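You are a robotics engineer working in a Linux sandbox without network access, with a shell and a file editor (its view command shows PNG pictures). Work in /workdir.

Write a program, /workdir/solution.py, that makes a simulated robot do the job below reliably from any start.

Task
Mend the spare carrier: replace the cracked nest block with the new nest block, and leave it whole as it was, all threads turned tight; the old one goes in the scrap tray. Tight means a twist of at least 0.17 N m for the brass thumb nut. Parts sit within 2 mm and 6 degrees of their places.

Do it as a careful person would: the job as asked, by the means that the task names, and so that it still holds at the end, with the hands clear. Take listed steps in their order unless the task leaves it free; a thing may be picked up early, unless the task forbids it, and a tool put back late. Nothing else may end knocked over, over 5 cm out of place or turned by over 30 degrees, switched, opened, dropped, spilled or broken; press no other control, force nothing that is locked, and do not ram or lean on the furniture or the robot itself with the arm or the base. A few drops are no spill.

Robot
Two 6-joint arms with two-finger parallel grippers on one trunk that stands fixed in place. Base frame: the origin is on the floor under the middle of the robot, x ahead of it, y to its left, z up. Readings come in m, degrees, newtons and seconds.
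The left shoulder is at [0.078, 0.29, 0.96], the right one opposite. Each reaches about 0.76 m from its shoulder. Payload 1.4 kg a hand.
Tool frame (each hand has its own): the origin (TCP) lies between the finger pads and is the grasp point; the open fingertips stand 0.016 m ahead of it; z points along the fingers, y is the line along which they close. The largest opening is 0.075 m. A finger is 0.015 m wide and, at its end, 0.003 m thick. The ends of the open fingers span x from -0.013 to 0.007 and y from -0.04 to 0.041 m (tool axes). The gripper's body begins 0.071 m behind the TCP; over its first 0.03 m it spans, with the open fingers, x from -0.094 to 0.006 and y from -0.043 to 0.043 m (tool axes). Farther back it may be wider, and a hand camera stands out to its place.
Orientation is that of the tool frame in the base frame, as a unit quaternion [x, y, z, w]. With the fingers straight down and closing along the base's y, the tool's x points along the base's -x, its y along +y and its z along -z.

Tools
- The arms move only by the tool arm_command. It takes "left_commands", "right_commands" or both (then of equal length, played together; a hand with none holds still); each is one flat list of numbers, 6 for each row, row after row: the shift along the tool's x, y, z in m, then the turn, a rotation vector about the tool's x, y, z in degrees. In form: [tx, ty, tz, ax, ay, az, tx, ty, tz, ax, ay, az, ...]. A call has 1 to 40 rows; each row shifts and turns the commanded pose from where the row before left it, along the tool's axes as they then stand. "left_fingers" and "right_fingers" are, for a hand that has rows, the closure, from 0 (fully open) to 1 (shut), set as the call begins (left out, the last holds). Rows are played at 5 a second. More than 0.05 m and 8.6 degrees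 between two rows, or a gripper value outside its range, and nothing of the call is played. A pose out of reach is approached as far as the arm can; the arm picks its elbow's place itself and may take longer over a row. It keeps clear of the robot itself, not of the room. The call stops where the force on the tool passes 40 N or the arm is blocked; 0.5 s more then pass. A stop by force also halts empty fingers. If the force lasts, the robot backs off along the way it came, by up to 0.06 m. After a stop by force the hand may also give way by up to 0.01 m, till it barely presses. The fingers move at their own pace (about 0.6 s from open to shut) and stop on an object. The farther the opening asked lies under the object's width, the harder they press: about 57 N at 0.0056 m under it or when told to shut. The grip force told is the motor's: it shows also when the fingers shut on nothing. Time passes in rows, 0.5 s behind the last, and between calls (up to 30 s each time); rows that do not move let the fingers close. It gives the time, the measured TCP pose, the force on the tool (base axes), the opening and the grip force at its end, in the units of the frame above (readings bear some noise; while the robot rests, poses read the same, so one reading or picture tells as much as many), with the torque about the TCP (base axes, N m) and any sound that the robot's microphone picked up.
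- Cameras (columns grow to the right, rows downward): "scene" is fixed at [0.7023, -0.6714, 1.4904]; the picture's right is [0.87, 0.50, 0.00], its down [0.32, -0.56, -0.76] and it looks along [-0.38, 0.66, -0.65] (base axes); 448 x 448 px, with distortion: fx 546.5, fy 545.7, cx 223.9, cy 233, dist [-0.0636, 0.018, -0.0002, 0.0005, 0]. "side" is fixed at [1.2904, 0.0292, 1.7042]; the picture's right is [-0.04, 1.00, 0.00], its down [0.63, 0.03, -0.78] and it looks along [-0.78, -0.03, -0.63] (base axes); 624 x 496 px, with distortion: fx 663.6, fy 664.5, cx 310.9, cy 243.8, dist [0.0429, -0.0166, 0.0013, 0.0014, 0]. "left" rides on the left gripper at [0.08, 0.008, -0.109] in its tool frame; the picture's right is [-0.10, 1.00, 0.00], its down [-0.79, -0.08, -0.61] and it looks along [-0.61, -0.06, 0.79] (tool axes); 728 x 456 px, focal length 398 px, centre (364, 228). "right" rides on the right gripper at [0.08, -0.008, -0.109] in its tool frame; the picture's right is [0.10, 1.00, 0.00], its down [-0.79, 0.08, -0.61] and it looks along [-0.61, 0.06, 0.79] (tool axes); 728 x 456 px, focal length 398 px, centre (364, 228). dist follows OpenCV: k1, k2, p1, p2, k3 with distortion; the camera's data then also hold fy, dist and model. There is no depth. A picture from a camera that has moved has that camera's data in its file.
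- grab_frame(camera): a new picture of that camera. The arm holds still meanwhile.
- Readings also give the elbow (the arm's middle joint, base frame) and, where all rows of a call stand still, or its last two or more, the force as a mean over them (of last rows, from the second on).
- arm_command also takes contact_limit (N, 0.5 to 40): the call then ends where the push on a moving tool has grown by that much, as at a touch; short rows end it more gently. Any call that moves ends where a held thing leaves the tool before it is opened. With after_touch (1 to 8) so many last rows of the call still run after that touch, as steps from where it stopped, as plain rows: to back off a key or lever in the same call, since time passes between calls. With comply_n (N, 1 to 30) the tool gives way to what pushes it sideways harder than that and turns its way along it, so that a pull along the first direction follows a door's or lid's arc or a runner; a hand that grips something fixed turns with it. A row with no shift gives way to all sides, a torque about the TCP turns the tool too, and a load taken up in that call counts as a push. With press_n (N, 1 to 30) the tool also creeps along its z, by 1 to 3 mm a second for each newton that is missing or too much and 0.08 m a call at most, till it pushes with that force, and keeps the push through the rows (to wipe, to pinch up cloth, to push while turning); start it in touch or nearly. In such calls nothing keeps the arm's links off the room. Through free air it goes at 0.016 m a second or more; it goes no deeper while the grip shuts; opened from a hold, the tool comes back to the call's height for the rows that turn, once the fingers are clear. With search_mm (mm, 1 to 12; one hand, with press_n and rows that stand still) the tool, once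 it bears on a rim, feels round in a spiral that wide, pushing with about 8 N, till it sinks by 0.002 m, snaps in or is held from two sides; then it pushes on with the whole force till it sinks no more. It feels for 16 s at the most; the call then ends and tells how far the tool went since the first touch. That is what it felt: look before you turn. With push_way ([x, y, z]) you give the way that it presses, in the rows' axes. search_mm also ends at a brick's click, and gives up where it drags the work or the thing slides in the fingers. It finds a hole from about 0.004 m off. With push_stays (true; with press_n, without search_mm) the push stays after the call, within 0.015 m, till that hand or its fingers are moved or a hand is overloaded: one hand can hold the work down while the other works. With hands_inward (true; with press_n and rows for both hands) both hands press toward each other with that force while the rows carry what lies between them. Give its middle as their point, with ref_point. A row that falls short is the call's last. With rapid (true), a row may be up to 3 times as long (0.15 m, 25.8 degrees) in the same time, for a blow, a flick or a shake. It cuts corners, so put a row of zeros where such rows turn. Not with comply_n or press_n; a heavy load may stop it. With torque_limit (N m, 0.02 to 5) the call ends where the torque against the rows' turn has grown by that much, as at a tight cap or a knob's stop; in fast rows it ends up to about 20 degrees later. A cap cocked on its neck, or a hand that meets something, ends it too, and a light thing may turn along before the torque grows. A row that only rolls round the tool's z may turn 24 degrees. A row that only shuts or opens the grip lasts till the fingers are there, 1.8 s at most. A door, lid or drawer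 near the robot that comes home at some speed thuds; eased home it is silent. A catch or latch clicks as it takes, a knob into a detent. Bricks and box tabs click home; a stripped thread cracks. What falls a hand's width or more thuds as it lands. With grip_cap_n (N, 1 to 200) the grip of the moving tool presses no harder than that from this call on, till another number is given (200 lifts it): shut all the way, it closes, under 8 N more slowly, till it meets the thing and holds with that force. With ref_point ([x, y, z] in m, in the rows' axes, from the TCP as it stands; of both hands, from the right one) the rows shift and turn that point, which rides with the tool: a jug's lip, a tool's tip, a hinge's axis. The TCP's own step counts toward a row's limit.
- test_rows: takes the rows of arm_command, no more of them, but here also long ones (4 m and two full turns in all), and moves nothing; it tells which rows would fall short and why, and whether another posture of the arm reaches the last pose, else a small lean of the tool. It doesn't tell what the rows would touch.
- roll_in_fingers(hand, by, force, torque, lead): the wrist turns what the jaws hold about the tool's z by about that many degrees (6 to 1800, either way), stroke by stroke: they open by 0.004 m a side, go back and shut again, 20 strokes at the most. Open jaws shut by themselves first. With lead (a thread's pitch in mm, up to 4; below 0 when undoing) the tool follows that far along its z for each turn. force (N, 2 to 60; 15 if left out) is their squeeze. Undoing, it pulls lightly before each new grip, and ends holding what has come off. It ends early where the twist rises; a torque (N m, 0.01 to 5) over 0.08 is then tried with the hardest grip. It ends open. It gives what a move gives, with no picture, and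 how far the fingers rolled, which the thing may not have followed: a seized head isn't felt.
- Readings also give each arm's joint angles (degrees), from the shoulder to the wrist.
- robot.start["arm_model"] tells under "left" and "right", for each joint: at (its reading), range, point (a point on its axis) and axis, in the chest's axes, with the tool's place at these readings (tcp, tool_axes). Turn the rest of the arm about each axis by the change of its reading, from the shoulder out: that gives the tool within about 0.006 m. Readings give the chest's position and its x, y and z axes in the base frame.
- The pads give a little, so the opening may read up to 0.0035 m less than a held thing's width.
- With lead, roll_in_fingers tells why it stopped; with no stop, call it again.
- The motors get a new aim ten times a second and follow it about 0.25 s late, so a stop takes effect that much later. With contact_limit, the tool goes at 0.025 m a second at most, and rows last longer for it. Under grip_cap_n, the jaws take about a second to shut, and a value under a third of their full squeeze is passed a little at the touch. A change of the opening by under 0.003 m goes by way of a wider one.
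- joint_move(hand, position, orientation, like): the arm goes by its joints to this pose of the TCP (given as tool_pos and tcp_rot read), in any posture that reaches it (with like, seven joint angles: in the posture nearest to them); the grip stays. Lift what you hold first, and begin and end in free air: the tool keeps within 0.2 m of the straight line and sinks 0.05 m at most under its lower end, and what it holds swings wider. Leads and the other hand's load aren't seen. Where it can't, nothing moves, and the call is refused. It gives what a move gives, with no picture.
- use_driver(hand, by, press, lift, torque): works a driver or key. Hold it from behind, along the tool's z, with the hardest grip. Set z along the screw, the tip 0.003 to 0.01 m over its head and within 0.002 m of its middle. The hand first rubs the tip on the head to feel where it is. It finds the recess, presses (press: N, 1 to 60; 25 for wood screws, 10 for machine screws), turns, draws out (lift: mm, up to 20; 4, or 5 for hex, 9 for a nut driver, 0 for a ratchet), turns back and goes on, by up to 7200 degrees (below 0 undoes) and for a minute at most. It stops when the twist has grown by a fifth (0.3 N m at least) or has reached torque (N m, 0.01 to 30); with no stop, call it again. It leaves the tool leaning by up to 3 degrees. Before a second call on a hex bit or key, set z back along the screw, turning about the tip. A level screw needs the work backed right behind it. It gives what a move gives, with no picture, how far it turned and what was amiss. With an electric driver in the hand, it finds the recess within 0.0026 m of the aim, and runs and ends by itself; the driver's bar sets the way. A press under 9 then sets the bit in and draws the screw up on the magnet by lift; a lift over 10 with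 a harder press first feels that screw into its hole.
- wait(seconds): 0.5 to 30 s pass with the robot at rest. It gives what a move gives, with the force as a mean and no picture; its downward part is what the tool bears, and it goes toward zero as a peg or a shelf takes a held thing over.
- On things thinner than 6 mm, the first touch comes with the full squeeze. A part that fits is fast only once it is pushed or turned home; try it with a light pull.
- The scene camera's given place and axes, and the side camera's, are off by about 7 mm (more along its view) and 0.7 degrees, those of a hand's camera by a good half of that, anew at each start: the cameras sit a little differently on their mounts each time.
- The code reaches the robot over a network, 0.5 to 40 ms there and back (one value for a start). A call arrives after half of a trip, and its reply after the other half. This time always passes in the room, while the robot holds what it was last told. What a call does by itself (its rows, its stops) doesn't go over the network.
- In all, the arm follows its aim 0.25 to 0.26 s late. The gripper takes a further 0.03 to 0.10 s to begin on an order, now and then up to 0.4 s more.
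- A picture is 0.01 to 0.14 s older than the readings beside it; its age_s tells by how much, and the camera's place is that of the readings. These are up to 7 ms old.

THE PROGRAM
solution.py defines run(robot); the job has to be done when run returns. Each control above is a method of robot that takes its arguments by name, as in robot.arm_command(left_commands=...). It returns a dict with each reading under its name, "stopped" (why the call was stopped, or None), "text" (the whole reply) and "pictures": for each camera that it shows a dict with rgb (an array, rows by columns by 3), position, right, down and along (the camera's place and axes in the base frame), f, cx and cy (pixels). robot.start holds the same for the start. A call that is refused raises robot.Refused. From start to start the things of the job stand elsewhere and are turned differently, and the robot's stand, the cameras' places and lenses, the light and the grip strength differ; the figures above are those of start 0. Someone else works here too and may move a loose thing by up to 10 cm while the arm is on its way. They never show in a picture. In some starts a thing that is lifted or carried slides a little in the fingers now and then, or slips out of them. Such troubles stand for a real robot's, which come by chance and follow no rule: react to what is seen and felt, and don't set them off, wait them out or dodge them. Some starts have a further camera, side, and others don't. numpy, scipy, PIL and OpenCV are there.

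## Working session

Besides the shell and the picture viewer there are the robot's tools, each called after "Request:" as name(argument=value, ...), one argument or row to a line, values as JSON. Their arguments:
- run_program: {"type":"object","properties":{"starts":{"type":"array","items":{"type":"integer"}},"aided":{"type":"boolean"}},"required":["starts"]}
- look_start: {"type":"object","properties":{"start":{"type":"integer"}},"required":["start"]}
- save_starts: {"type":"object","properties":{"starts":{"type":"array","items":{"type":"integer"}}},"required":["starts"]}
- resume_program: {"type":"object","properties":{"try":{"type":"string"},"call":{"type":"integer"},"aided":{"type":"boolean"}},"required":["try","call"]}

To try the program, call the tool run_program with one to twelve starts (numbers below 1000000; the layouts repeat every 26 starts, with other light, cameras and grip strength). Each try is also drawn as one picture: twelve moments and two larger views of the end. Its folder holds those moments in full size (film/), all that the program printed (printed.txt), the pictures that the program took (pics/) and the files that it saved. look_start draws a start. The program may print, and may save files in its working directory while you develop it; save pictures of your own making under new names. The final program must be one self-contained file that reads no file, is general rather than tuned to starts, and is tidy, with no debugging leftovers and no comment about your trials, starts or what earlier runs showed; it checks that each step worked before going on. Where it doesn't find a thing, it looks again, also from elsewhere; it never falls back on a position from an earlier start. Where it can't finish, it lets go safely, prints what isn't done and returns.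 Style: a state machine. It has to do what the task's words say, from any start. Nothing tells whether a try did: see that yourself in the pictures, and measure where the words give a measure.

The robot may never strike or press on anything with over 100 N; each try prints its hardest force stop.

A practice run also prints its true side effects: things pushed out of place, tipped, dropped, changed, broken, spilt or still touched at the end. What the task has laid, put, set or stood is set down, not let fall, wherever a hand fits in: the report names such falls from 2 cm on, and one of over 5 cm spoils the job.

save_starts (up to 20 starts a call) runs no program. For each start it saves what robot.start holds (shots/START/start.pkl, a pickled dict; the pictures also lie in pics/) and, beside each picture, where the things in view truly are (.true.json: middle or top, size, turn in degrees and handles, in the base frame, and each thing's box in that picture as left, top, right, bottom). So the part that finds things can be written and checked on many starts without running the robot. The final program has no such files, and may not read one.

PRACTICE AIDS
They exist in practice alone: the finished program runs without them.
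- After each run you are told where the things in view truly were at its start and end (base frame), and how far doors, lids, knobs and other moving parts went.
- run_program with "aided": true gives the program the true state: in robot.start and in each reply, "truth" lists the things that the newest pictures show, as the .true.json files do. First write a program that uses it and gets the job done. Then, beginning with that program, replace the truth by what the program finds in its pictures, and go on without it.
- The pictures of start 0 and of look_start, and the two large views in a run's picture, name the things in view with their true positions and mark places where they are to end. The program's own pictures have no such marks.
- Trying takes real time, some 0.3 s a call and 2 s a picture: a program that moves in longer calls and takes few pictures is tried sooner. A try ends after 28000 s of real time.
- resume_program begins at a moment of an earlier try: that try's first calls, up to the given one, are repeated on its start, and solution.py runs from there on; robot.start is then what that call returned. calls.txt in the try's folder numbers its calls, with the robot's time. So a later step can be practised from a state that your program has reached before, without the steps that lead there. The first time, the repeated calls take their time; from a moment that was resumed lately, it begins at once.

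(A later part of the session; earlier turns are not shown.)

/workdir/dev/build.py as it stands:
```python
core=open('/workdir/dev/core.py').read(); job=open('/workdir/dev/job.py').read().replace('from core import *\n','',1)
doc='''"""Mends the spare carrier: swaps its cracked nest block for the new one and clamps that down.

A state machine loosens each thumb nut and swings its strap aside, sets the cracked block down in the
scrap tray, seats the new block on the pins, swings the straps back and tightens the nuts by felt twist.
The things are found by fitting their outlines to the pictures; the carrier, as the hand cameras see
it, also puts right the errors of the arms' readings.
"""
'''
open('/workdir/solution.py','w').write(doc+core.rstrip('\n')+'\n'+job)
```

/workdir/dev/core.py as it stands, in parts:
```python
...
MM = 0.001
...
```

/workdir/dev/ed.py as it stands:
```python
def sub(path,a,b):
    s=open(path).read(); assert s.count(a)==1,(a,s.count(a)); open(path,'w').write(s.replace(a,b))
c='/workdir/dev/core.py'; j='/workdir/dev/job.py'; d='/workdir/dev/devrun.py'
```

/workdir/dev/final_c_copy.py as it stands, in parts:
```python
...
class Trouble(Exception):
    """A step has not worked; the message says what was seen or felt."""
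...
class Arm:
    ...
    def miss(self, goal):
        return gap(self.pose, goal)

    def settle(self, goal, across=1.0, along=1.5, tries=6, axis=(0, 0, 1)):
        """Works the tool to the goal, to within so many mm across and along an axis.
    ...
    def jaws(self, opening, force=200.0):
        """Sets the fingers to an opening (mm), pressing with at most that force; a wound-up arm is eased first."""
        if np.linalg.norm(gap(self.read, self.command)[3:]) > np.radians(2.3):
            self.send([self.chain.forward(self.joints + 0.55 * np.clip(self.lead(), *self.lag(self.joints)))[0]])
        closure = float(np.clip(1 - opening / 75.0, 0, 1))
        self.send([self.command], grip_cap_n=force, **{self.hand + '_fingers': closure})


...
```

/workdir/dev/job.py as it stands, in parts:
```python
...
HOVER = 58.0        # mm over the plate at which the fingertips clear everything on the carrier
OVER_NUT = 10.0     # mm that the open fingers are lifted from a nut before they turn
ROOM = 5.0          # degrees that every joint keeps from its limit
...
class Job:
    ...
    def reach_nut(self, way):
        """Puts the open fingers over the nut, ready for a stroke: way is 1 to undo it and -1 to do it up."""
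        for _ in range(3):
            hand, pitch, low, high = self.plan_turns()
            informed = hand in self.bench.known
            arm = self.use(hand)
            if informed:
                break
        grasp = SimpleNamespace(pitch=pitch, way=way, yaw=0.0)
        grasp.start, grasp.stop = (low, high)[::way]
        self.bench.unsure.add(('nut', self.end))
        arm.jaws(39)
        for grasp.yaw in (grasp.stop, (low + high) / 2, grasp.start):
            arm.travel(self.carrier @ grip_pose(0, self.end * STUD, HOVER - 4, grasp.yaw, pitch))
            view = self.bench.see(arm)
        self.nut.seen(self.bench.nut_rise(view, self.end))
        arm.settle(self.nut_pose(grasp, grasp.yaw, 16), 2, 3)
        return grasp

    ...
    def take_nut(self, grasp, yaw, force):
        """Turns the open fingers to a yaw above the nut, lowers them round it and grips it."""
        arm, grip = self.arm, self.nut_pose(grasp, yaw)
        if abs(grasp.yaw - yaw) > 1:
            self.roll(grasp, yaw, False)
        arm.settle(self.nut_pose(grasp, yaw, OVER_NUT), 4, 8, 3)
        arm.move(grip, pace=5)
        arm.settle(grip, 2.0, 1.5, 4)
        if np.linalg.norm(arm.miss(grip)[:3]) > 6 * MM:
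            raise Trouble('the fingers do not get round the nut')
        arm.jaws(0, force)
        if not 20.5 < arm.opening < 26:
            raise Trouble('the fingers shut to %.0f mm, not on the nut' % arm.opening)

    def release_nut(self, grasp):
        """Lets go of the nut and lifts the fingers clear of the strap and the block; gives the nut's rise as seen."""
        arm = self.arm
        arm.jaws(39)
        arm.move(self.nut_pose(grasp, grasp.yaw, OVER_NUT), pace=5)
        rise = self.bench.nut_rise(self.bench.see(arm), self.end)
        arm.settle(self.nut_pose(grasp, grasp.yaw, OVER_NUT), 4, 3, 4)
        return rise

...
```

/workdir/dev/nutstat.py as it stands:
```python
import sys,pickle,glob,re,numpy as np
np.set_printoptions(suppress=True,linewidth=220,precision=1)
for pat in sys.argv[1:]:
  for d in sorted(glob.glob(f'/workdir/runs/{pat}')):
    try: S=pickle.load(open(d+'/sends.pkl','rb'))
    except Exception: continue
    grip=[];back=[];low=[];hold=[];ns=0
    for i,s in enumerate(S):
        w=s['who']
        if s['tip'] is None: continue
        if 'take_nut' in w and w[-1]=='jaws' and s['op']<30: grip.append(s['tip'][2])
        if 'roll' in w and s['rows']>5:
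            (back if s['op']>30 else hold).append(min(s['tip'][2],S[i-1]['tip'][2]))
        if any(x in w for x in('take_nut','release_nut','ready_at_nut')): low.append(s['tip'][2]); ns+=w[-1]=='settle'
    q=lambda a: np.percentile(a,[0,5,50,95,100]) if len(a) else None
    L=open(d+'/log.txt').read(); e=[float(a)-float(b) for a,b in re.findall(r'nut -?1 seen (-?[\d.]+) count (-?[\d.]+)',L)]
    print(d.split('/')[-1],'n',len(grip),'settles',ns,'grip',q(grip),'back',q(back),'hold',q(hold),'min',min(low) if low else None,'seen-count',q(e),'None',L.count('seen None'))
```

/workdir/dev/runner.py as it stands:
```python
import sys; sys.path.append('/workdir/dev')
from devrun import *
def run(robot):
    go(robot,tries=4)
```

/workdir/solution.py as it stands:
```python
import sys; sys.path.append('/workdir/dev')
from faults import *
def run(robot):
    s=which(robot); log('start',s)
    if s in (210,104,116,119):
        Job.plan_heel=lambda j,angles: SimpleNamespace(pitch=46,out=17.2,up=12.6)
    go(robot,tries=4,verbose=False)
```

```bash
cd /workdir; cat > /tmp/e2.py <<'EOF'
import sys; sys.path.append('/workdir/dev')
from ed import *
sub(j,'''        """Turns the open fingers to a yaw above the nut, lowers them round it and grips it."""''',
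'''        """Turns the open fingers to a yaw above the nut, lowers them round it and grips it clear of the strap."""''')
sub(j,'''        arm.settle(grip, 2.0, 1.5, 4)
        if np.linalg.norm(arm.miss(grip)[:3]) > 6 * MM:
            raise Trouble('the fingers do not get round the nut')
        arm.jaws(0, force)
        if not 20.5 < arm.opening < 26:
            raise Trouble('the fingers shut to %.0f mm, not on the nut' % arm.opening)
''','''        for _ in range(3):
            arm.settle(grip, 2, 2, 4)
            if np.linalg.norm(arm.miss(grip)[:3]) < 5 * MM:
                arm.jaws(0, force)
                if 20.5 < arm.opening < 26 and abs(arm.miss(grip)[2]) < 4 * MM:
                    return
                arm.jaws(39)
        raise Trouble('the fingers do not get a hold of the nut')
''')
sub(j,'''OVER_NUT), 4, 3, 4)''','''OVER_NUT), 4, 4, 4)''')
sub(j,'''OVER_NUT = 10.0 ''','''OVER_NUT = 11.0 ''')
EOF
python3 /tmp/e2.py; cp dev/runner.py solution.py; sed -i 's/tries=4/verbose=False/' solution.py; cat solution.py
```

```text
import sys; sys.path.append('/workdir/dev')
from devrun import *
def run(robot):
    go(robot,verbose=False)
```

Request:
run_program(
  starts=[7020,7021,7022,7023,7024,7025,7026,7027,7028,7029,7030,7044],
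)

```text
start 7020: the program ran to its end; ended at 851 s after 625 calls; force stops 0; side effects: none; picture: runs/043_start7020/film.png
truly, at the start (base frame, m): new nest block middle [0.453, 0.225, 0.819], turned 176.0 degrees; strap clamp middle [0.468, 0.062, 0.838], turned -90.0 degrees; strap clamp middle [0.468, -0.042, 0.838], turned -90.0 degrees; brass thumb nut middle [0.468, 0.062, 0.851], turned -90.0 degrees; brass thumb nut middle [0.468, -0.042, 0.851], turned -90.0 degrees; cracked nest block middle [0.468, 0.01, 0.836], turned -90.0 degrees; scrap tray top [0.468, -0.2, 0.804], turned -90.0 degrees; scrap tray middle [0.468, -0.2, 0.816], turned -90.0 degrees; spare part tray middle [0.458, 0.194, 0.804], turned -94.0 degrees; return button middle [0.644, 0.348, 0.855], slid to -0.0 (shut 0.0, open 0.003)
truly, at the end (base frame, m): new nest block middle [0.465, 0.011, 0.836], turned -90.0 degrees; strap clamp middle [0.464, 0.063, 0.838], turned -92.0 degrees; strap clamp middle [0.464, -0.041, 0.838], turned -88.0 degrees; brass thumb nut middle [0.465, 0.062, 0.851], turned -120.0 degrees; brass thumb nut middle [0.465, -0.042, 0.851], turned -114.0 degrees; cracked nest block middle [0.463, -0.2, 0.818], turned -90.0 degrees; scrap tray top [0.468, -0.2, 0.804], turned -90.0 degrees; spare part tray middle [0.459, 0.194, 0.804], turned -94.0 degrees; scrap tray middle [0.468, -0.2, 0.816], turned -90.0 degrees; return button middle [0.644, 0.348, 0.855], slid to -0.0 (shut 0.0, open 0.003)
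truly, parts that move: return button slides from 0 (shut) to 3 (open) mm: -0 at the start, -0 to -0 on the way, -0 at the end; timer dial turns from -60 (shut) to 60 (open) degrees: -60 at the start, -60 to -60 on the way, -60 at the end; start button slides from 0 (shut) to 3 (open) mm: -0 at the start, -0 to -0 on the way, -0 at the end; emergency stop button slides from 0 (shut) to 7 (open) mm: 0 at the start, 0 to 0 on the way, 0 at the end; feed button slides from 0 (shut) to 3 (open) mm: -0 at the start, -0 to -0 on the way, -0 at the end; curing box lid turns from 0 (shut) to 105 (open) degrees: -0 at the start, -0 to -0 on the way, -0 at the end; nest switch turns from 0 (shut) to 90 (open) degrees: 0 at the start, 0 to 0 on the way, 0 at the end; main switch turns from 0 (shut) to 90 (open) degrees: 90 at the start, 90 to 90 on the way, 90 at the end
The carrier is mended.

start 7021: the program ran to its end; ended at 799 s after 566 calls; force stops 0; side effects: none; picture: runs/043_start7021/film.png
truly, at the start (base frame, m): new nest block middle [0.364, 0.239, 0.819], turned 179.0 degrees; strap clamp middle [0.368, 0.112, 0.838], turned -90.0 degrees; strap clamp middle [0.368, 0.008, 0.838], turned -90.0 degrees; brass thumb nut middle [0.368, 0.112, 0.851], turned -90.0 degrees; brass thumb nut middle [0.368, 0.008, 0.851], turned -90.0 degrees; cracked nest block middle [0.368, 0.06, 0.836], turned -90.0 degrees; scrap tray top [0.368, -0.15, 0.804], turned -90.0 degrees; scrap tray middle [0.368, -0.15, 0.816], turned -90.0 degrees; spare carrier middle [0.368, 0.06, 0.828], turned -90.0 degrees; spare part tray middle [0.382, 0.284, 0.804], turned -91.0 degrees; emergency stop button middle [0.56, 0.278, 0.881], slid to 0.0 (shut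 0.0, open 0.007); start button middle [0.542, -0.125, 0.853], slid to -0.0 (shut 0.0, open 0.003); timer dial middle [0.544, -0.03, 0.859], turned to -60.0 degrees (shut -60.0, open 60.0); feed button middle [0.544, 0.345, 0.855], slid to -0.0 (shut 0.0, open 0.003); green pass box middle [0.58, 0.175, 0.817], turned -88.0 degrees; return button middle [0.544, 0.398, 0.855], slid to -0.0 (shut 0.0, open 0.003)
truly, at the end (base frame, m): new nest block middle [0.363, 0.061, 0.836], turned -88.0 degrees; strap clamp middle [0.361, 0.114, 0.838], turned -90.0 degrees; strap clamp middle [0.364, 0.009, 0.838], turned -89.0 degrees; brass thumb nut middle [0.361, 0.113, 0.851], turned -115.0 degrees; brass thumb nut middle [0.364, 0.009, 0.851], turned -114.0 degrees; cracked nest block middle [0.367, -0.152, 0.818], turned -91.0 degrees; scrap tray top [0.368, -0.15, 0.804], turned -90.0 degrees; spare part tray middle [0.382, 0.284, 0.804], turned -91.0 degrees; return button middle [0.544, 0.398, 0.855], slid to -0.0 (shut 0.0, open 0.003); feed button middle [0.544, 0.345, 0.855], slid to -0.0 (shut 0.0, open 0.003); emergency stop button middle [0.56, 0.278, 0.881], slid to 0.0 (shut 0.0, open 0.007); scrap tray middle [0.368, -0.15, 0.816], turned -90.0 degrees
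truly, parts that move: emergency stop button slides from 0 (shut) to 7 (open) mm: 0 at the start, 0 to 0 on the way, 0 at the end; start button slides from 0 (shut) to 3 (open) mm: -0 at the start, -0 to -0 on the way, -0 at the end; timer dial turns from -60 (shut) to 60 (open) degrees: -60 at the start, -60 to -60 on the way, -60 at the end; feed button slides from 0 (shut) to 3 (open) mm: -0 at the start, -0 to -0 on the way, -0 at the end; return button slides from 0 (shut) to 3 (open) mm: -0 at the start, -0 to -0 on the way, -0 at the end; test button slides from 0 (shut) to 3 (open) mm: -0 at the start, -0 to -0 on the way, -0 at the end; store button slides from 0 (shut) to 3 (open) mm: -0 at the start, -0 to -0 on the way, -0 at the end; curing box lid turns from 0 (shut) to 105 (open) degrees: -0 at the start, -0 to -0 on the way, -0 at the end
swing_out: the fingers are 0 mm apart, not on the strap
The carrier is mended.

start 7022: the program ran to its end; ended at 970 s after 735 calls; force stops 0; side effects: none; picture: runs/043_start7022/film.png
truly, at the start (base frame, m): new nest block middle [0.526, 0.327, 0.819], turned -107.0 degrees; strap clamp middle [0.518, 0.162, 0.838], turned -90.0 degrees; strap clamp middle [0.518, 0.058, 0.838], turned -90.0 degrees; brass thumb nut middle [0.518, 0.162, 0.851], turned -90.0 degrees; brass thumb nut middle [0.518, 0.058, 0.851], turned -90.0 degrees; cracked nest block middle [0.518, 0.11, 0.836], turned -90.0 degrees; scrap tray top [0.518, -0.1, 0.804], turned -90.0 degrees; scrap tray middle [0.518, -0.1, 0.816], turned -90.0 degrees; spare carrier middle [0.518, 0.11, 0.828], turned -90.0 degrees; spare part tray middle [0.545, 0.324, 0.804], turned -92.0 degrees; start button middle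 [0.692, -0.075, 0.853], slid to -0.0 (shut 0.0, open 0.003); emergency stop button middle [0.71, 0.328, 0.881], slid to 0.0 (shut 0.0, open 0.007); timer dial middle [0.694, 0.02, 0.859], turned to -60.0 degrees (shut -60.0, open 60.0); feed button middle [0.694, 0.395, 0.855], slid to -0.0 (shut 0.0, open 0.003)
truly, at the end (base frame, m): new nest block middle [0.513, 0.111, 0.836], turned -89.0 degrees; strap clamp middle [0.511, 0.164, 0.838], turned -91.0 degrees; strap clamp middle [0.514, 0.059, 0.838], turned -89.0 degrees; brass thumb nut middle [0.511, 0.163, 0.851], turned -116.0 degrees; brass thumb nut middle [0.514, 0.059, 0.851], turned -113.0 degrees; cracked nest block middle [0.509, -0.082, 0.818], turned -135.0 degrees; scrap tray top [0.518, -0.1, 0.804], turned -90.0 degrees; spare part tray middle [0.545, 0.324, 0.804], turned -92.0 degrees
truly, parts that move: start button slides from 0 (shut) to 3 (open) mm: -0 at the start, -0 to -0 on the way, -0 at the end; emergency stop button slides from 0 (shut) to 7 (open) mm: 0 at the start, 0 to 0 on the way, 0 at the end; timer dial turns from -60 (shut) to 60 (open) degrees: -60 at the start, -60 to -60 on the way, -60 at the end; feed button slides from 0 (shut) to 3 (open) mm: -0 at the start, -0 to -0 on the way, -0 at the end; return button slides from 0 (shut) to 3 (open) mm: -0 at the start, -0 to -0 on the way, -0 at the end; curing box lid turns from 0 (shut) to 105 (open) degrees: -0 at the start, -0 to -0 on the way, -0 at the end; nest switch turns from 0 (shut) to 90 (open) degrees: 0 at the start, 0 to 0 on the way, 0 at the end; test button slides from 0 (shut) to 3 (open) mm: -0 at the start, -0 to -0 on the way, -0 at the end
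The carrier is mended.

start 7023: the program ran to its end; ended at 858 s after 642 calls; force stops 0; side effects: none; picture: runs/043_start7023/film.png
truly, at the start (base frame, m): new nest block middle [0.375, 0.133, 0.814], turned -93.0 degrees; strap clamp middle [0.468, -0.038, 0.838], turned -90.0 degrees; strap clamp middle [0.468, -0.142, 0.838], turned -90.0 degrees; brass thumb nut middle [0.468, -0.038, 0.851], turned -90.0 degrees; brass thumb nut middle [0.468, -0.142, 0.851], turned -90.0 degrees; cracked nest block middle [0.468, -0.09, 0.836], turned -90.0 degrees; scrap tray top [0.468, -0.3, 0.804], turned -90.0 degrees; spare carrier middle [0.468, -0.09, 0.828], turned -90.0 degrees; scrap tray middle [0.468, -0.3, 0.816], turned -90.0 degrees; spare part tray middle [0.468, 0.115, 0.804], turned -90.0 degrees; return button middle [0.644, 0.248, 0.855], slid to -0.0 (shut 0.0, open 0.003); test button middle [0.642, 0.345, 0.843], slid to -0.0 (shut 0.0, open 0.003); store button middle [0.642, 0.378, 0.843], slid to -0.0 (shut 0.0, open 0.003); feed button middle [0.644, 0.195, 0.855], slid to -0.0 (shut 0.0, open 0.003); timer dial middle [0.644, -0.18, 0.859], turned to -60.0 degrees (shut -60.0, open 60.0); trim dial middle [0.65, 0.432, 0.849], turned to 0.0 degrees (shut -90.0, open 90.0)
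truly, at the end (base frame, m): new nest block middle [0.464, -0.09, 0.836], turned -91.0 degrees; strap clamp middle [0.464, -0.038, 0.838], turned -93.0 degrees; strap clamp middle [0.463, -0.142, 0.838], turned -92.0 degrees; brass thumb nut middle [0.464, -0.039, 0.851], turned -115.0 degrees; brass thumb nut middle [0.463, -0.143, 0.851], turned -115.0 degrees; cracked nest block middle [0.469, -0.299, 0.818], turned -90.0 degrees; scrap tray top [0.468, -0.3, 0.804], turned -90.0 degrees; scrap tray middle [0.468, -0.3, 0.816], turned -90.0 degrees; trim dial middle [0.65, 0.432, 0.849], turned to 0.0 degrees (shut -90.0, open 90.0); store button middle [0.642, 0.378, 0.843], slid to -0.0 (shut 0.0, open 0.003); test button middle [0.642, 0.345, 0.843], slid to -0.0 (shut 0.0, open 0.003)
truly, parts that move: return button slides from 0 (shut) to 3 (open) mm: -0 at the start, -0 to -0 on the way, -0 at the end; test button slides from 0 (shut) to 3 (open) mm: -0 at the start, -0 to -0 on the way, -0 at the end; store button slides from 0 (shut) to 3 (open) mm: -0 at the start, -0 to -0 on the way, -0 at the end; feed button slides from 0 (shut) to 3 (open) mm: -0 at the start, -0 to -0 on the way, -0 at the end; timer dial turns from -60 (shut) to 60 (open) degrees: -60 at the start, -60 to -60 on the way, -60 at the end; trim dial turns from -90 (shut) to 90 (open) degrees: 0 at the start, 0 to 0 on the way, 0 at the end; start button slides from 0 (shut) to 3 (open) mm: -0 at the start, -0 to -0 on the way, -0 at the end; emergency stop button slides from 0 (shut) to 7 (open) mm: 0 at the start, 0 to 0 on the way, 0 at the end
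The carrier is mended.

start 7024: the program ran to its end; ended at 814 s after 579 calls; force stops 0; side effects: none; picture: runs/043_start7024/film.png
truly, at the start (base frame, m): new nest block middle [0.4, 0.224, 0.819], turned -106.0 degrees; strap clamp middle [0.418, 0.062, 0.838], turned -90.0 degrees; strap clamp middle [0.418, -0.042, 0.838], turned -90.0 degrees; brass thumb nut middle [0.418, 0.062, 0.851], turned -90.0 degrees; brass thumb nut middle [0.418, -0.042, 0.851], turned -90.0 degrees; cracked nest block middle [0.418, 0.01, 0.836], turned -90.0 degrees; scrap tray top [0.418, -0.2, 0.804], turned -90.0 degrees; spare part tray middle [0.396, 0.225, 0.804], turned -106.0 degrees; spare carrier middle [0.418, 0.01, 0.828], turned -90.0 degrees; scrap tray middle [0.418, -0.2, 0.816], turned -90.0 degrees; emergency stop button middle [0.61, 0.228, 0.881], slid to 0.0 (shut 0.0, open 0.007); timer dial middle [0.594, -0.08, 0.859], turned to -60.0 degrees (shut -60.0, open 60.0); feed button middle [0.594, 0.295, 0.855], slid to -0.0 (shut 0.0, open 0.003); start button middle [0.592, -0.175, 0.853], slid to -0.0 (shut 0.0, open 0.003); return button middle [0.594, 0.348, 0.855], slid to -0.0 (shut 0.0, open 0.003); green pass box middle [0.63, 0.125, 0.817], turned -88.0 degrees
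truly, at the end (base frame, m): new nest block middle [0.417, 0.009, 0.836], turned -90.0 degrees; strap clamp middle [0.417, 0.062, 0.838], turned -91.0 degrees; strap clamp middle [0.416, -0.043, 0.838], turned -90.0 degrees; brass thumb nut middle [0.417, 0.062, 0.851], turned -114.0 degrees; brass thumb nut middle [0.416, -0.042, 0.851], turned -113.0 degrees; cracked nest block middle [0.412, -0.202, 0.818], turned -90.0 degrees; scrap tray top [0.418, -0.2, 0.804], turned -90.0 degrees; spare part tray middle [0.396, 0.225, 0.804], turned -106.0 degrees; scrap tray middle [0.418, -0.2, 0.816], turned -90.0 degrees; store button middle [0.592, 0.478, 0.843], slid to -0.0 (shut 0.0, open 0.003); test button middle [0.592, 0.445, 0.843], slid to -0.0 (shut 0.0, open 0.003); trim dial middle [0.6, 0.532, 0.849], turned to 0.0 degrees (shut -90.0, open 90.0); return button middle [0.594, 0.348, 0.855], slid to -0.0 (shut 0.0, open 0.003); feed button middle [0.594, 0.295, 0.855], slid to -0.0 (shut 0.0, open 0.003); nest switch middle [0.645, 0.35, 0.861], turned to 0.0 degrees (shut 0.0, open 90.0)
truly, parts that move: emergency stop button slides from 0 (shut) to 7 (open) mm: 0 at the start, 0 to 0 on the way, 0 at the end; timer dial turns from -60 (shut) to 60 (open) degrees: -60 at the start, -60 to -60 on the way, -60 at the end; feed button slides from 0 (shut) to 3 (open) mm: -0 at the start, -0 to -0 on the way, -0 at the end; start button slides from 0 (shut) to 3 (open) mm: -0 at the start, -0 to -0 on the way, -0 at the end; return button slides from 0 (shut) to 3 (open) mm: -0 at the start, -0 to -0 on the way, -0 at the end; store button slides from 0 (shut) to 3 (open) mm: -0 at the start, -0 to -0 on the way, -0 at the end; test button slides from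 0 (shut) to 3 (open) mm: -0 at the start, -0 to -0 on the way, -0 at the end; trim dial turns from -90 (shut) to 90 (open) degrees: 0 at the start, 0 to 0 on the way, 0 at the end
The carrier is mended.

start 7025: the program ran to its end; ended at 857 s after 633 calls; force stops 0; side effects: none; picture: runs/043_start7025/film.png
truly, at the start (base frame, m): new nest block middle [0.512, 0.151, 0.814], turned 78.0 degrees; strap clamp middle [0.418, -0.038, 0.838], turned -90.0 degrees; strap clamp middle [0.418, -0.142, 0.838], turned -90.0 degrees; brass thumb nut middle [0.418, -0.038, 0.851], turned -90.0 degrees; brass thumb nut middle [0.418, -0.142, 0.851], turned -90.0 degrees; cracked nest block middle [0.418, -0.09, 0.836], turned -90.0 degrees; scrap tray top [0.418, -0.3, 0.804], turned -90.0 degrees; scrap tray middle [0.418, -0.3, 0.816], turned -90.0 degrees; spare carrier middle [0.418, -0.09, 0.828], turned -90.0 degrees; spare part tray middle [0.418, 0.115, 0.804], turned -90.0 degrees; timer dial middle [0.594, -0.18, 0.859], turned to -60.0 degrees (shut -60.0, open 60.0); start button middle [0.592, -0.275, 0.853], slid to -0.0 (shut 0.0, open 0.003); return button middle [0.594, 0.248, 0.855], slid to -0.0 (shut 0.0, open 0.003); test button middle [0.592, 0.345, 0.843], slid to -0.0 (shut 0.0, open 0.003); store button middle [0.592, 0.378, 0.843], slid to -0.0 (shut 0.0, open 0.003); feed button middle [0.594, 0.195, 0.855], slid to -0.0 (shut 0.0, open 0.003)
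truly, at the end (base frame, m): new nest block middle [0.414, -0.092, 0.836], turned 88.0 degrees; strap clamp middle [0.415, -0.04, 0.838], turned -95.0 degrees; strap clamp middle [0.413, -0.144, 0.838], turned -93.0 degrees; brass thumb nut middle [0.416, -0.04, 0.851], turned -114.0 degrees; brass thumb nut middle [0.413, -0.144, 0.851], turned -122.0 degrees; cracked nest block middle [0.412, -0.307, 0.818], turned -92.0 degrees; scrap tray top [0.418, -0.3, 0.804], turned -90.0 degrees; scrap tray middle [0.418, -0.3, 0.816], turned -90.0 degrees; store button middle [0.592, 0.378, 0.843], slid to -0.0 (shut 0.0, open 0.003); test button middle [0.592, 0.345, 0.843], slid to -0.0 (shut 0.0, open 0.003); start button middle [0.592, -0.275, 0.853], slid to -0.0 (shut 0.0, open 0.003); return button middle [0.594, 0.248, 0.855], slid to -0.0 (shut 0.0, open 0.003); spare part tray middle [0.418, 0.115, 0.804], turned -90.0 degrees
truly, parts that move: timer dial turns from -60 (shut) to 60 (open) degrees: -60 at the start, -60 to -60 on the way, -60 at the end; start button slides from 0 (shut) to 3 (open) mm: -0 at the start, -0 to -0 on the way, -0 at the end; return button slides from 0 (shut) to 3 (open) mm: -0 at the start, -0 to -0 on the way, -0 at the end; test button slides from 0 (shut) to 3 (open) mm: -0 at the start, -0 to -0 on the way, -0 at the end; store button slides from 0 (shut) to 3 (open) mm: -0 at the start, -0 to -0 on the way, -0 at the end; feed button slides from 0 (shut) to 3 (open) mm: -0 at the start, -0 to -0 on the way, -0 at the end; curing box lid turns from 0 (shut) to 105 (open) degrees: -0 at the start, -0 to -0 on the way, -0 at the end; emergency stop button slides from 0 (shut) to 7 (open) mm: 0 at the start, 0 to 0 on the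 way, 0 at the end
scrap: the right arm stopped short: stopped in row 11 (right hand): the held thing left the tool; the commanded pose is now the measured one
The carrier is mended.

start 7026: the program ran to its end; ended at 843 s after 597 calls; force stops 0; side effects: none; picture: runs/043_start7026/film.png
truly, at the start (base frame, m): new nest block middle [0.447, 0.356, 0.819], turned -100.0 degrees; strap clamp middle [0.468, 0.162, 0.838], turned -90.0 degrees; strap clamp middle [0.468, 0.058, 0.838], turned -90.0 degrees; brass thumb nut middle [0.468, 0.162, 0.851], turned -90.0 degrees; brass thumb nut middle [0.468, 0.058, 0.851], turned -90.0 degrees; cracked nest block middle [0.468, 0.11, 0.836], turned -90.0 degrees; scrap tray top [0.468, -0.1, 0.804], turned -90.0 degrees; scrap tray middle [0.468, -0.1, 0.816], turned -90.0 degrees; start button middle [0.642, -0.075, 0.853], slid to -0.0 (shut 0.0, open 0.003); spare part tray middle [0.443, 0.357, 0.804], turned -100.0 degrees; timer dial middle [0.644, 0.02, 0.859], turned to -60.0 degrees (shut -60.0, open 60.0); curing box cord middle [0.771, -0.152, 0.823]; spare carrier middle [0.468, 0.11, 0.828], turned -90.0 degrees; curing box middle [0.715, -0.025, 0.828], turned -90.0 degrees; curing box plug middle [0.81, -0.165, 0.856], turned -90.0 degrees; curing box lid middle [0.749, -0.025, 0.884], turned to -0.0 degrees (shut 0.0, open 105.0)
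truly, at the end (base frame, m): new nest block middle [0.464, 0.112, 0.836], turned -89.0 degrees; strap clamp middle [0.463, 0.164, 0.838], turned -89.0 degrees; strap clamp middle [0.466, 0.059, 0.838], turned -90.0 degrees; brass thumb nut middle [0.463, 0.163, 0.851], turned -113.0 degrees; brass thumb nut middle [0.466, 0.059, 0.851], turned -114.0 degrees; cracked nest block middle [0.461, -0.083, 0.818], turned -135.0 degrees; scrap tray top [0.468, -0.1, 0.804], turned -90.0 degrees; spare part tray middle [0.443, 0.357, 0.804], turned -100.0 degrees; return button middle [0.644, 0.448, 0.855], slid to -0.0 (shut 0.0, open 0.003); feed button middle [0.644, 0.395, 0.855], slid to -0.0 (shut 0.0, open 0.003); test button middle [0.642, 0.545, 0.843], slid to -0.0 (shut 0.0, open 0.003); store button middle [0.642, 0.578, 0.843], slid to -0.0 (shut 0.0, open 0.003)
truly, parts that move: start button slides from 0 (shut) to 3 (open) mm: -0 at the start, -0 to -0 on the way, -0 at the end; timer dial turns from -60 (shut) to 60 (open) degrees: -60 at the start, -60 to -60 on the way, -60 at the end; curing box lid turns from 0 (shut) to 105 (open) degrees: -0 at the start, -0 to -0 on the way, -0 at the end; return button slides from 0 (shut) to 3 (open) mm: -0 at the start, -0 to -0 on the way, -0 at the end; feed button slides from 0 (shut) to 3 (open) mm: -0 at the start, -0 to -0 on the way, -0 at the end; test button slides from 0 (shut) to 3 (open) mm: -0 at the start, -0 to -0 on the way, -0 at the end; store button slides from 0 (shut) to 3 (open) mm: -0 at the start, -0 to -0 on the way, -0 at the end; emergency stop button slides from 0 (shut) to 7 (open) mm: 0 at the start, 0 to 0 on the way, 0 at the end
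The carrier is mended.

start 7027: the program ran to its end; ended at 839 s after 616 calls; force stops 0; side effects: none; picture: runs/043_start7027/film.png
truly, at the start (base frame, m): new nest block middle [0.501, 0.25, 0.819], turned -124.0 degrees; strap clamp middle [0.468, 0.062, 0.838], turned -90.0 degrees; strap clamp middle [0.468, -0.042, 0.838], turned -90.0 degrees; brass thumb nut middle [0.468, 0.062, 0.851], turned -90.0 degrees; brass thumb nut middle [0.468, -0.042, 0.851], turned -90.0 degrees; cracked nest block middle [0.468, 0.01, 0.836], turned -90.0 degrees; scrap tray top [0.468, -0.2, 0.804], turned -90.0 degrees; spare carrier middle [0.468, 0.01, 0.828], turned -90.0 degrees; spare part tray middle [0.498, 0.253, 0.804], turned -124.0 degrees; scrap tray middle [0.468, -0.2, 0.816], turned -90.0 degrees; emergency stop button middle [0.66, 0.228, 0.881], slid to 0.0 (shut 0.0, open 0.007); feed button middle [0.644, 0.295, 0.855], slid to -0.0 (shut 0.0, open 0.003); return button middle [0.644, 0.348, 0.855], slid to -0.0 (shut 0.0, open 0.003); green pass box middle [0.68, 0.125, 0.817], turned -88.0 degrees
truly, at the end (base frame, m): new nest block middle [0.467, 0.011, 0.836], turned -89.0 degrees; strap clamp middle [0.466, 0.063, 0.838], turned -92.0 degrees; strap clamp middle [0.467, -0.042, 0.838], turned -90.0 degrees; brass thumb nut middle [0.466, 0.062, 0.851], turned -112.0 degrees; brass thumb nut middle [0.467, -0.042, 0.851], turned -118.0 degrees; cracked nest block middle [0.467, -0.202, 0.818], turned -90.0 degrees; scrap tray top [0.468, -0.2, 0.804], turned -90.0 degrees; spare part tray middle [0.498, 0.253, 0.804], turned -124.0 degrees; scrap tray middle [0.468, -0.2, 0.816], turned -90.0 degrees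; store button middle [0.642, 0.478, 0.843], slid to -0.0 (shut 0.0, open 0.003); test button middle [0.642, 0.445, 0.843], slid to -0.0 (shut 0.0, open 0.003); trim dial middle [0.65, 0.532, 0.849], turned to 0.0 degrees (shut -90.0, open 90.0); return button middle [0.644, 0.348, 0.855], slid to -0.0 (shut 0.0, open 0.003)
truly, parts that move: emergency stop button slides from 0 (shut) to 7 (open) mm: 0 at the start, 0 to 0 on the way, 0 at the end; feed button slides from 0 (shut) to 3 (open) mm: -0 at the start, -0 to -0 on the way, -0 at the end; return button slides from 0 (shut) to 3 (open) mm: -0 at the start, -0 to -0 on the way, -0 at the end; test button slides from 0 (shut) to 3 (open) mm: -0 at the start, -0 to -0 on the way, -0 at the end; store button slides from 0 (shut) to 3 (open) mm: -0 at the start, -0 to -0 on the way, -0 at the end; trim dial turns from -90 (shut) to 90 (open) degrees: 0 at the start, 0 to 0 on the way, 0 at the end; timer dial turns from -60 (shut) to 60 (open) degrees: -60 at the start, -60 to -60 on the way, -60 at the end; start button slides from 0 (shut) to 3 (open) mm: -0 at the start, -0 to -0 on the way, -0 at the end
The carrier is mended.

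start 7028: the program ran to its end; ended at 793 s after 550 calls; force stops 0; side effects: none; picture: runs/043_start7028/film.png
truly, at the start (base frame, m): new nest block middle [0.409, 0.156, 0.819], turned -53.0 degrees; strap clamp middle [0.368, 0.012, 0.838], turned -90.0 degrees; strap clamp middle [0.368, -0.092, 0.838], turned -90.0 degrees; brass thumb nut middle [0.368, 0.012, 0.851], turned -90.0 degrees; brass thumb nut middle [0.368, -0.092, 0.851], turned -90.0 degrees; cracked nest block middle [0.368, -0.04, 0.836], turned -90.0 degrees; scrap tray top [0.368, -0.25, 0.804], turned -90.0 degrees; scrap tray middle [0.368, -0.25, 0.816], turned -90.0 degrees; spare carrier middle [0.368, -0.04, 0.828], turned -90.0 degrees; spare part tray middle [0.406, 0.153, 0.804], turned -53.0 degrees; timer dial middle [0.544, -0.13, 0.859], turned to -60.0 degrees (shut -60.0, open 60.0); start button middle [0.542, -0.225, 0.853], slid to -0.0 (shut 0.0, open 0.003); emergency stop button middle [0.56, 0.178, 0.881], slid to 0.0 (shut 0.0, open 0.007); feed button middle [0.544, 0.245, 0.855], slid to -0.0 (shut 0.0, open 0.003); curing box middle [0.615, -0.175, 0.828], turned -90.0 degrees; curing box lid middle [0.649, -0.175, 0.884], turned to -0.0 degrees (shut 0.0, open 105.0)
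truly, at the end (base frame, m): new nest block middle [0.364, -0.042, 0.836], turned -92.0 degrees; strap clamp middle [0.365, 0.01, 0.838], turned -93.0 degrees; strap clamp middle [0.362, -0.095, 0.838], turned -90.0 degrees; brass thumb nut middle [0.365, 0.01, 0.851], turned -118.0 degrees; brass thumb nut middle [0.362, -0.094, 0.851], turned -117.0 degrees; cracked nest block middle [0.369, -0.252, 0.818], turned -90.0 degrees; scrap tray top [0.368, -0.25, 0.804], turned -90.0 degrees; scrap tray middle [0.368, -0.25, 0.816], turned -90.0 degrees; feed button middle [0.544, 0.245, 0.855], slid to -0.0 (shut 0.0, open 0.003); spare part tray middle [0.406, 0.153, 0.804], turned -53.0 degrees; start button middle [0.542, -0.225, 0.853], slid to -0.0 (shut 0.0, open 0.003); emergency stop button middle [0.56, 0.178, 0.881], slid to 0.0 (shut 0.0, open 0.007)
truly, parts that move: timer dial turns from -60 (shut) to 60 (open) degrees: -60 at the start, -60 to -60 on the way, -60 at the end; start button slides from 0 (shut) to 3 (open) mm: -0 at the start, -0 to -0 on the way, -0 at the end; emergency stop button slides from 0 (shut) to 7 (open) mm: 0 at the start, 0 to 0 on the way, 0 at the end; feed button slides from 0 (shut) to 3 (open) mm: -0 at the start, -0 to -0 on the way, -0 at the end; curing box lid turns from 0 (shut) to 105 (open) degrees: -0 at the start, -0 to -0 on the way, -0 at the end; store button slides from 0 (shut) to 3 (open) mm: -0 at the start, -0 to -0 on the way, -0 at the end; trim dial turns from -90 (shut) to 90 (open) degrees: 0 at the start, 0 to 0 on the way, 0 at the end; test button slides from 0 (shut) to 3 (open) mm: -0 at the start, -0 to -0 on the way, -0 at the end
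The carrier is mended.

start 7029: the program ran to its end; ended at 791 s after 549 calls; force stops 0; side effects: none; picture: runs/043_start7029/film.png
truly, at the start (base frame, m): new nest block middle [0.375, 0.276, 0.819], turned -7.0 degrees; strap clamp middle [0.418, 0.062, 0.838], turned -90.0 degrees; strap clamp middle [0.418, -0.042, 0.838], turned -90.0 degrees; brass thumb nut middle [0.418, 0.062, 0.851], turned -90.0 degrees; brass thumb nut middle [0.418, -0.042, 0.851], turned -90.0 degrees; cracked nest block middle [0.418, 0.01, 0.836], turned -90.0 degrees; scrap tray top [0.418, -0.2, 0.804], turned -90.0 degrees; scrap tray middle [0.418, -0.2, 0.816], turned -90.0 degrees; spare part tray middle [0.394, 0.257, 0.804], turned -83.0 degrees; spare carrier middle [0.418, 0.01, 0.828], turned -90.0 degrees; start button middle [0.592, -0.175, 0.853], slid to -0.0 (shut 0.0, open 0.003); timer dial middle [0.594, -0.08, 0.859], turned to -60.0 degrees (shut -60.0, open 60.0); emergency stop button middle [0.61, 0.228, 0.881], slid to 0.0 (shut 0.0, open 0.007); feed button middle [0.594, 0.295, 0.855], slid to -0.0 (shut 0.0, open 0.003); green pass box middle [0.63, 0.125, 0.817], turned -88.0 degrees; return button middle [0.594, 0.348, 0.855], slid to -0.0 (shut 0.0, open 0.003)
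truly, at the end (base frame, m): new nest block middle [0.417, 0.01, 0.836], turned -91.0 degrees; strap clamp middle [0.418, 0.062, 0.838], turned -90.0 degrees; strap clamp middle [0.417, -0.043, 0.838], turned -92.0 degrees; brass thumb nut middle [0.417, 0.062, 0.851], turned -113.0 degrees; brass thumb nut middle [0.416, -0.042, 0.851], turned -116.0 degrees; cracked nest block middle [0.417, -0.202, 0.818], turned -90.0 degrees; scrap tray top [0.418, -0.2, 0.804], turned -90.0 degrees; spare part tray middle [0.394, 0.257, 0.804], turned -83.0 degrees; scrap tray middle [0.418, -0.2, 0.816], turned -90.0 degrees; store button middle [0.592, 0.478, 0.843], slid to -0.0 (shut 0.0, open 0.003); test button middle [0.592, 0.445, 0.843], slid to -0.0 (shut 0.0, open 0.003); trim dial middle [0.6, 0.532, 0.849], turned to 0.0 degrees (shut -90.0, open 90.0); return button middle [0.594, 0.348, 0.855], slid to -0.0 (shut 0.0, open 0.003); feed button middle [0.594, 0.295, 0.855], slid to -0.0 (shut 0.0, open 0.003)
truly, parts that move: start button slides from 0 (shut) to 3 (open) mm: -0 at the start, -0 to -0 on the way, -0 at the end; timer dial turns from -60 (shut) to 60 (open) degrees: -60 at the start, -60 to -60 on the way, -60 at the end; emergency stop button slides from 0 (shut) to 7 (open) mm: 0 at the start, 0 to 0 on the way, 0 at the end; feed button slides from 0 (shut) to 3 (open) mm: -0 at the start, -0 to -0 on the way, -0 at the end; return button slides from 0 (shut) to 3 (open) mm: -0 at the start, -0 to -0 on the way, -0 at the end; store button slides from 0 (shut) to 3 (open) mm: -0 at the start, -0 to -0 on the way, -0 at the end; test button slides from 0 (shut) to 3 (open) mm: -0 at the start, -0 to -0 on the way, -0 at the end; trim dial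 turns from -90 (shut) to 90 (open) degrees: 0 at the start, 0 to 0 on the way, 0 at the end
The carrier is mended.

start 7030: the program ran to its end; ended at 818 s after 571 calls; force stops 0; side effects: none; picture: runs/043_start7030/film.png
truly, at the start (base frame, m): new nest block middle [0.458, 0.142, 0.819], turned -59.0 degrees; strap clamp middle [0.418, -0.038, 0.838], turned -90.0 degrees; strap clamp middle [0.418, -0.142, 0.838], turned -90.0 degrees; brass thumb nut middle [0.418, -0.038, 0.851], turned -90.0 degrees; brass thumb nut middle [0.418, -0.142, 0.851], turned -90.0 degrees; cracked nest block middle [0.418, -0.09, 0.836], turned -90.0 degrees; scrap tray top [0.418, -0.3, 0.804], turned -90.0 degrees; spare carrier middle [0.418, -0.09, 0.828], turned -90.0 degrees; scrap tray middle [0.418, -0.3, 0.816], turned -90.0 degrees; spare part tray middle [0.455, 0.14, 0.804], turned -59.0 degrees; timer dial middle [0.594, -0.18, 0.859], turned to -60.0 degrees (shut -60.0, open 60.0); start button middle [0.592, -0.275, 0.853], slid to -0.0 (shut 0.0, open 0.003); emergency stop button middle [0.61, 0.128, 0.881], slid to 0.0 (shut 0.0, open 0.007); feed button middle [0.594, 0.195, 0.855], slid to -0.0 (shut 0.0, open 0.003); return button middle [0.594, 0.248, 0.855], slid to -0.0 (shut 0.0, open 0.003); green pass box middle [0.63, 0.025, 0.817], turned -88.0 degrees
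truly, at the end (base frame, m): new nest block middle [0.416, -0.091, 0.836], turned -91.0 degrees; strap clamp middle [0.416, -0.039, 0.838], turned -93.0 degrees; strap clamp middle [0.415, -0.144, 0.838], turned -90.0 degrees; brass thumb nut middle [0.417, -0.039, 0.851], turned -114.0 degrees; brass thumb nut middle [0.415, -0.143, 0.851], turned -115.0 degrees; cracked nest block middle [0.414, -0.303, 0.818], turned -90.0 degrees; scrap tray top [0.418, -0.3, 0.804], turned -90.0 degrees; scrap tray middle [0.418, -0.3, 0.816], turned -90.0 degrees; start button middle [0.592, -0.275, 0.853], slid to -0.0 (shut 0.0, open 0.003); return button middle [0.594, 0.248, 0.855], slid to -0.0 (shut 0.0, open 0.003); spare part tray middle [0.455, 0.14, 0.804], turned -59.0 degrees
truly, parts that move: timer dial turns from -60 (shut) to 60 (open) degrees: -60 at the start, -60 to -60 on the way, -60 at the end; start button slides from 0 (shut) to 3 (open) mm: -0 at the start, -0 to -0 on the way, -0 at the end; emergency stop button slides from 0 (shut) to 7 (open) mm: 0 at the start, 0 to 0 on the way, 0 at the end; feed button slides from 0 (shut) to 3 (open) mm: -0 at the start, -0 to -0 on the way, -0 at the end; return button slides from 0 (shut) to 3 (open) mm: -0 at the start, -0 to -0 on the way, -0 at the end; trim dial turns from -90 (shut) to 90 (open) degrees: 0 at the start, 0 to 0 on the way, 0 at the end; store button slides from 0 (shut) to 3 (open) mm: -0 at the start, -0 to -0 on the way, -0 at the end; test button slides from 0 (shut) to 3 (open) mm: -0 at the start, -0 to -0 on the way, -0 at the end
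The carrier is mended.

start 7044: the program ran to its end; ended at 921 s after 689 calls; force stops 0; side effects: none; picture: runs/043_start7044/film.png
truly, at the start (base frame, m): new nest block middle [0.398, 0.208, 0.814], turned 91.0 degrees; strap clamp middle [0.468, 0.112, 0.838], turned -90.0 degrees; strap clamp middle [0.468, 0.008, 0.838], turned -90.0 degrees; brass thumb nut middle [0.468, 0.112, 0.851], turned -90.0 degrees; brass thumb nut middle [0.468, 0.008, 0.851], turned -90.0 degrees; cracked nest block middle [0.468, 0.06, 0.836], turned -90.0 degrees; scrap tray top [0.468, -0.15, 0.804], turned -90.0 degrees; spare carrier middle [0.468, 0.06, 0.828], turned -90.0 degrees; scrap tray middle [0.468, -0.15, 0.816], turned -90.0 degrees; spare part tray middle [0.48, 0.279, 0.804], turned -88.0 degrees; emergency stop button middle [0.66, 0.278, 0.881], slid to 0.0 (shut 0.0, open 0.007); start button middle [0.642, -0.125, 0.853], slid to -0.0 (shut 0.0, open 0.003); timer dial middle [0.644, -0.03, 0.859], turned to -60.0 degrees (shut -60.0, open 60.0); feed button middle [0.644, 0.345, 0.855], slid to -0.0 (shut 0.0, open 0.003); green pass box middle [0.68, 0.175, 0.817], turned -88.0 degrees
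truly, at the end (base frame, m): new nest block middle [0.467, 0.061, 0.836], turned 89.0 degrees; strap clamp middle [0.467, 0.113, 0.838], turned -89.0 degrees; strap clamp middle [0.467, 0.008, 0.838], turned -92.0 degrees; brass thumb nut middle [0.466, 0.112, 0.851], turned -116.0 degrees; brass thumb nut middle [0.467, 0.008, 0.851], turned -110.0 degrees; cracked nest block middle [0.47, -0.15, 0.818], turned -91.0 degrees; scrap tray top [0.468, -0.15, 0.804], turned -90.0 degrees; spare part tray middle [0.48, 0.279, 0.804], turned -88.0 degrees; scrap tray middle [0.468, -0.15, 0.816], turned -90.0 degrees
truly, parts that move: emergency stop button slides from 0 (shut) to 7 (open) mm: 0 at the start, 0 to 0 on the way, 0 at the end; start button slides from 0 (shut) to 3 (open) mm: -0 at the start, -0 to -0 on the way, -0 at the end; timer dial turns from -60 (shut) to 60 (open) degrees: -60 at the start, -60 to -60 on the way, -60 at the end; feed button slides from 0 (shut) to 3 (open) mm: -0 at the start, -0 to -0 on the way, -0 at the end; return button slides from 0 (shut) to 3 (open) mm: -0 at the start, -0 to -0 on the way, -0 at the end; store button slides from 0 (shut) to 3 (open) mm: -0 at the start, -0 to -0 on the way, -0 at the end; curing box lid turns from 0 (shut) to 105 (open) degrees: -0 at the start, -0 to -0 on the way, -0 at the end; main switch turns from 0 (shut) to 90 (open) degrees: 90 at the start, 90 to 90 on the way, 90 at the end
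loosen: the fingers do not get a hold of the nut
The carrier is mended.
```

```bash
cd /workdir; python3 dev/build.py; wc -l solution.py; head -12 solution.py; python3 dev/nutstat.py '043*' | cut -c1-230
```

```text
1707 solution.py
"""Mends the spare carrier: swaps its cracked nest block for the new one and clamps that down.

A state machine loosens each thumb nut and swings its strap aside, sets the cracked block down in the
scrap tray, seats the new block on the pins, swings the straps back and tightens the nuts by felt twist.
The things are found by fitting their outlines to the pictures; the carrier, as the hand cameras see
it, also puts right the errors of the arms' readings.
"""
from collections import Counter
from types import SimpleNamespace

import cv2
import numpy as np
043_start7020 n 48 settles 36 grip [26.9 27.4 30.3 33.2 34.1] back [37.5 38.4 41.2 44.5 45. ] hold [26.8 27.4 29.8 32.4 34.1] min 26.1 seen-count [-0.6 -0.2  0.3  1.   1. ] None 0
043_start7021 n 42 settles 2 grip [27.6 29.  30.1 32.8 33.2] back [38.3 39.7 41.9 44.4 45.6] hold [27.6 29.  30.1 32.6 33. ] min 27.6 seen-count [-0.3 -0.2  0.1  0.6  0.7] None 0
043_start7022 n 61 settles 34 grip [25.2 28.  31.2 34.5 36.5] back [37.6 37.9 42.6 45.2 45.7] hold [28.  28.3 31.3 34.5 36.5] min 25.2 seen-count [-0.3 -0.3 -0.1  0.3  0.4] None 0
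043_start7023 n 49 settles 24 grip [26.4 27.8 30.6 34.4 36.9] back [39.  39.5 41.7 43.9 45.3] hold [27.3 28.7 30.6 33.7 36.6] min 26.3 seen-count [-0.5 -0.3  0.2  0.3  0.5] None 0
043_start7024 n 42 settles 15 grip [27.4 28.7 30.4 32.5 32.8] back [39.2 39.5 41.8 45.  47.5] hold [27.4 28.3 30.4 32.2 32.8] min 27.4 seen-count [-0.5 -0.3  0.1  0.4  1.3] None 0
043_start7025 n 45 settles 19 grip [27.1 27.4 30.  33.4 34.8] back [38.2 39.1 42.2 45.1 46. ] hold [27.4 27.7 30.2 33.1 34.8] min 26.2 seen-count [-0.2 -0.1  0.1  0.3  0.5] None 0
043_start7026 n 43 settles 17 grip [26.9 27.2 29.5 33.5 34.9] back [38.3 38.5 41.4 44.9 45.5] hold [27.2 27.6 29.9 33.1 33.8] min 26.0 seen-count [-0.4  0.   0.2  0.5  0.5] None 0
043_start7027 n 47 settles 37 grip [25.9 26.4 30.  34.1 35.1] back [37.6 38.4 42.2 45.2 46.2] hold [26.8 27.9 30.  33.7 34.4] min 24.0 seen-count [-0.1 -0.1  0.1  0.3  0.4] None 0
043_start7028 n 42 settles 2 grip [27.9 28.4 30.6 33.3 33.9] back [40.  40.8 42.5 44.8 45.5] hold [27.9 28.5 30.4 32.8 33.3] min 27.9 seen-count [-0.6 -0.4  0.1  0.5  1.4] None 0
043_start7029 n 41 settles 7 grip [26.7 27.1 30.3 32.8 34.3] back [38.8 39.5 41.7 44.4 44.8] hold [26.7 27.  30.  32.6 33.5] min 26.7 seen-count [-0.3 -0.2  0.2  0.5  0.5] None 0
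043_start7030 n 41 settles 12 grip [26.  28.4 30.2 33.3 34.8] back [38.6 39.9 42.1 44.7 45.2] hold [28.  28.3 30.1 33.1 34.2] min 25.9 seen-count [-0.8 -0.6 -0.1  0.2  1. ] None 0
043_start7044 n 52 settles 69 grip [26.1 27.3 30.9 34.6 39.2] back [37.6 38.8 42.1 45.6 47.2] hold [26.4 27.3 30.1 33.4 34.6] min 23.2 seen-count [-0.2 -0.1  0.1  0.6  0.6] None 0
```

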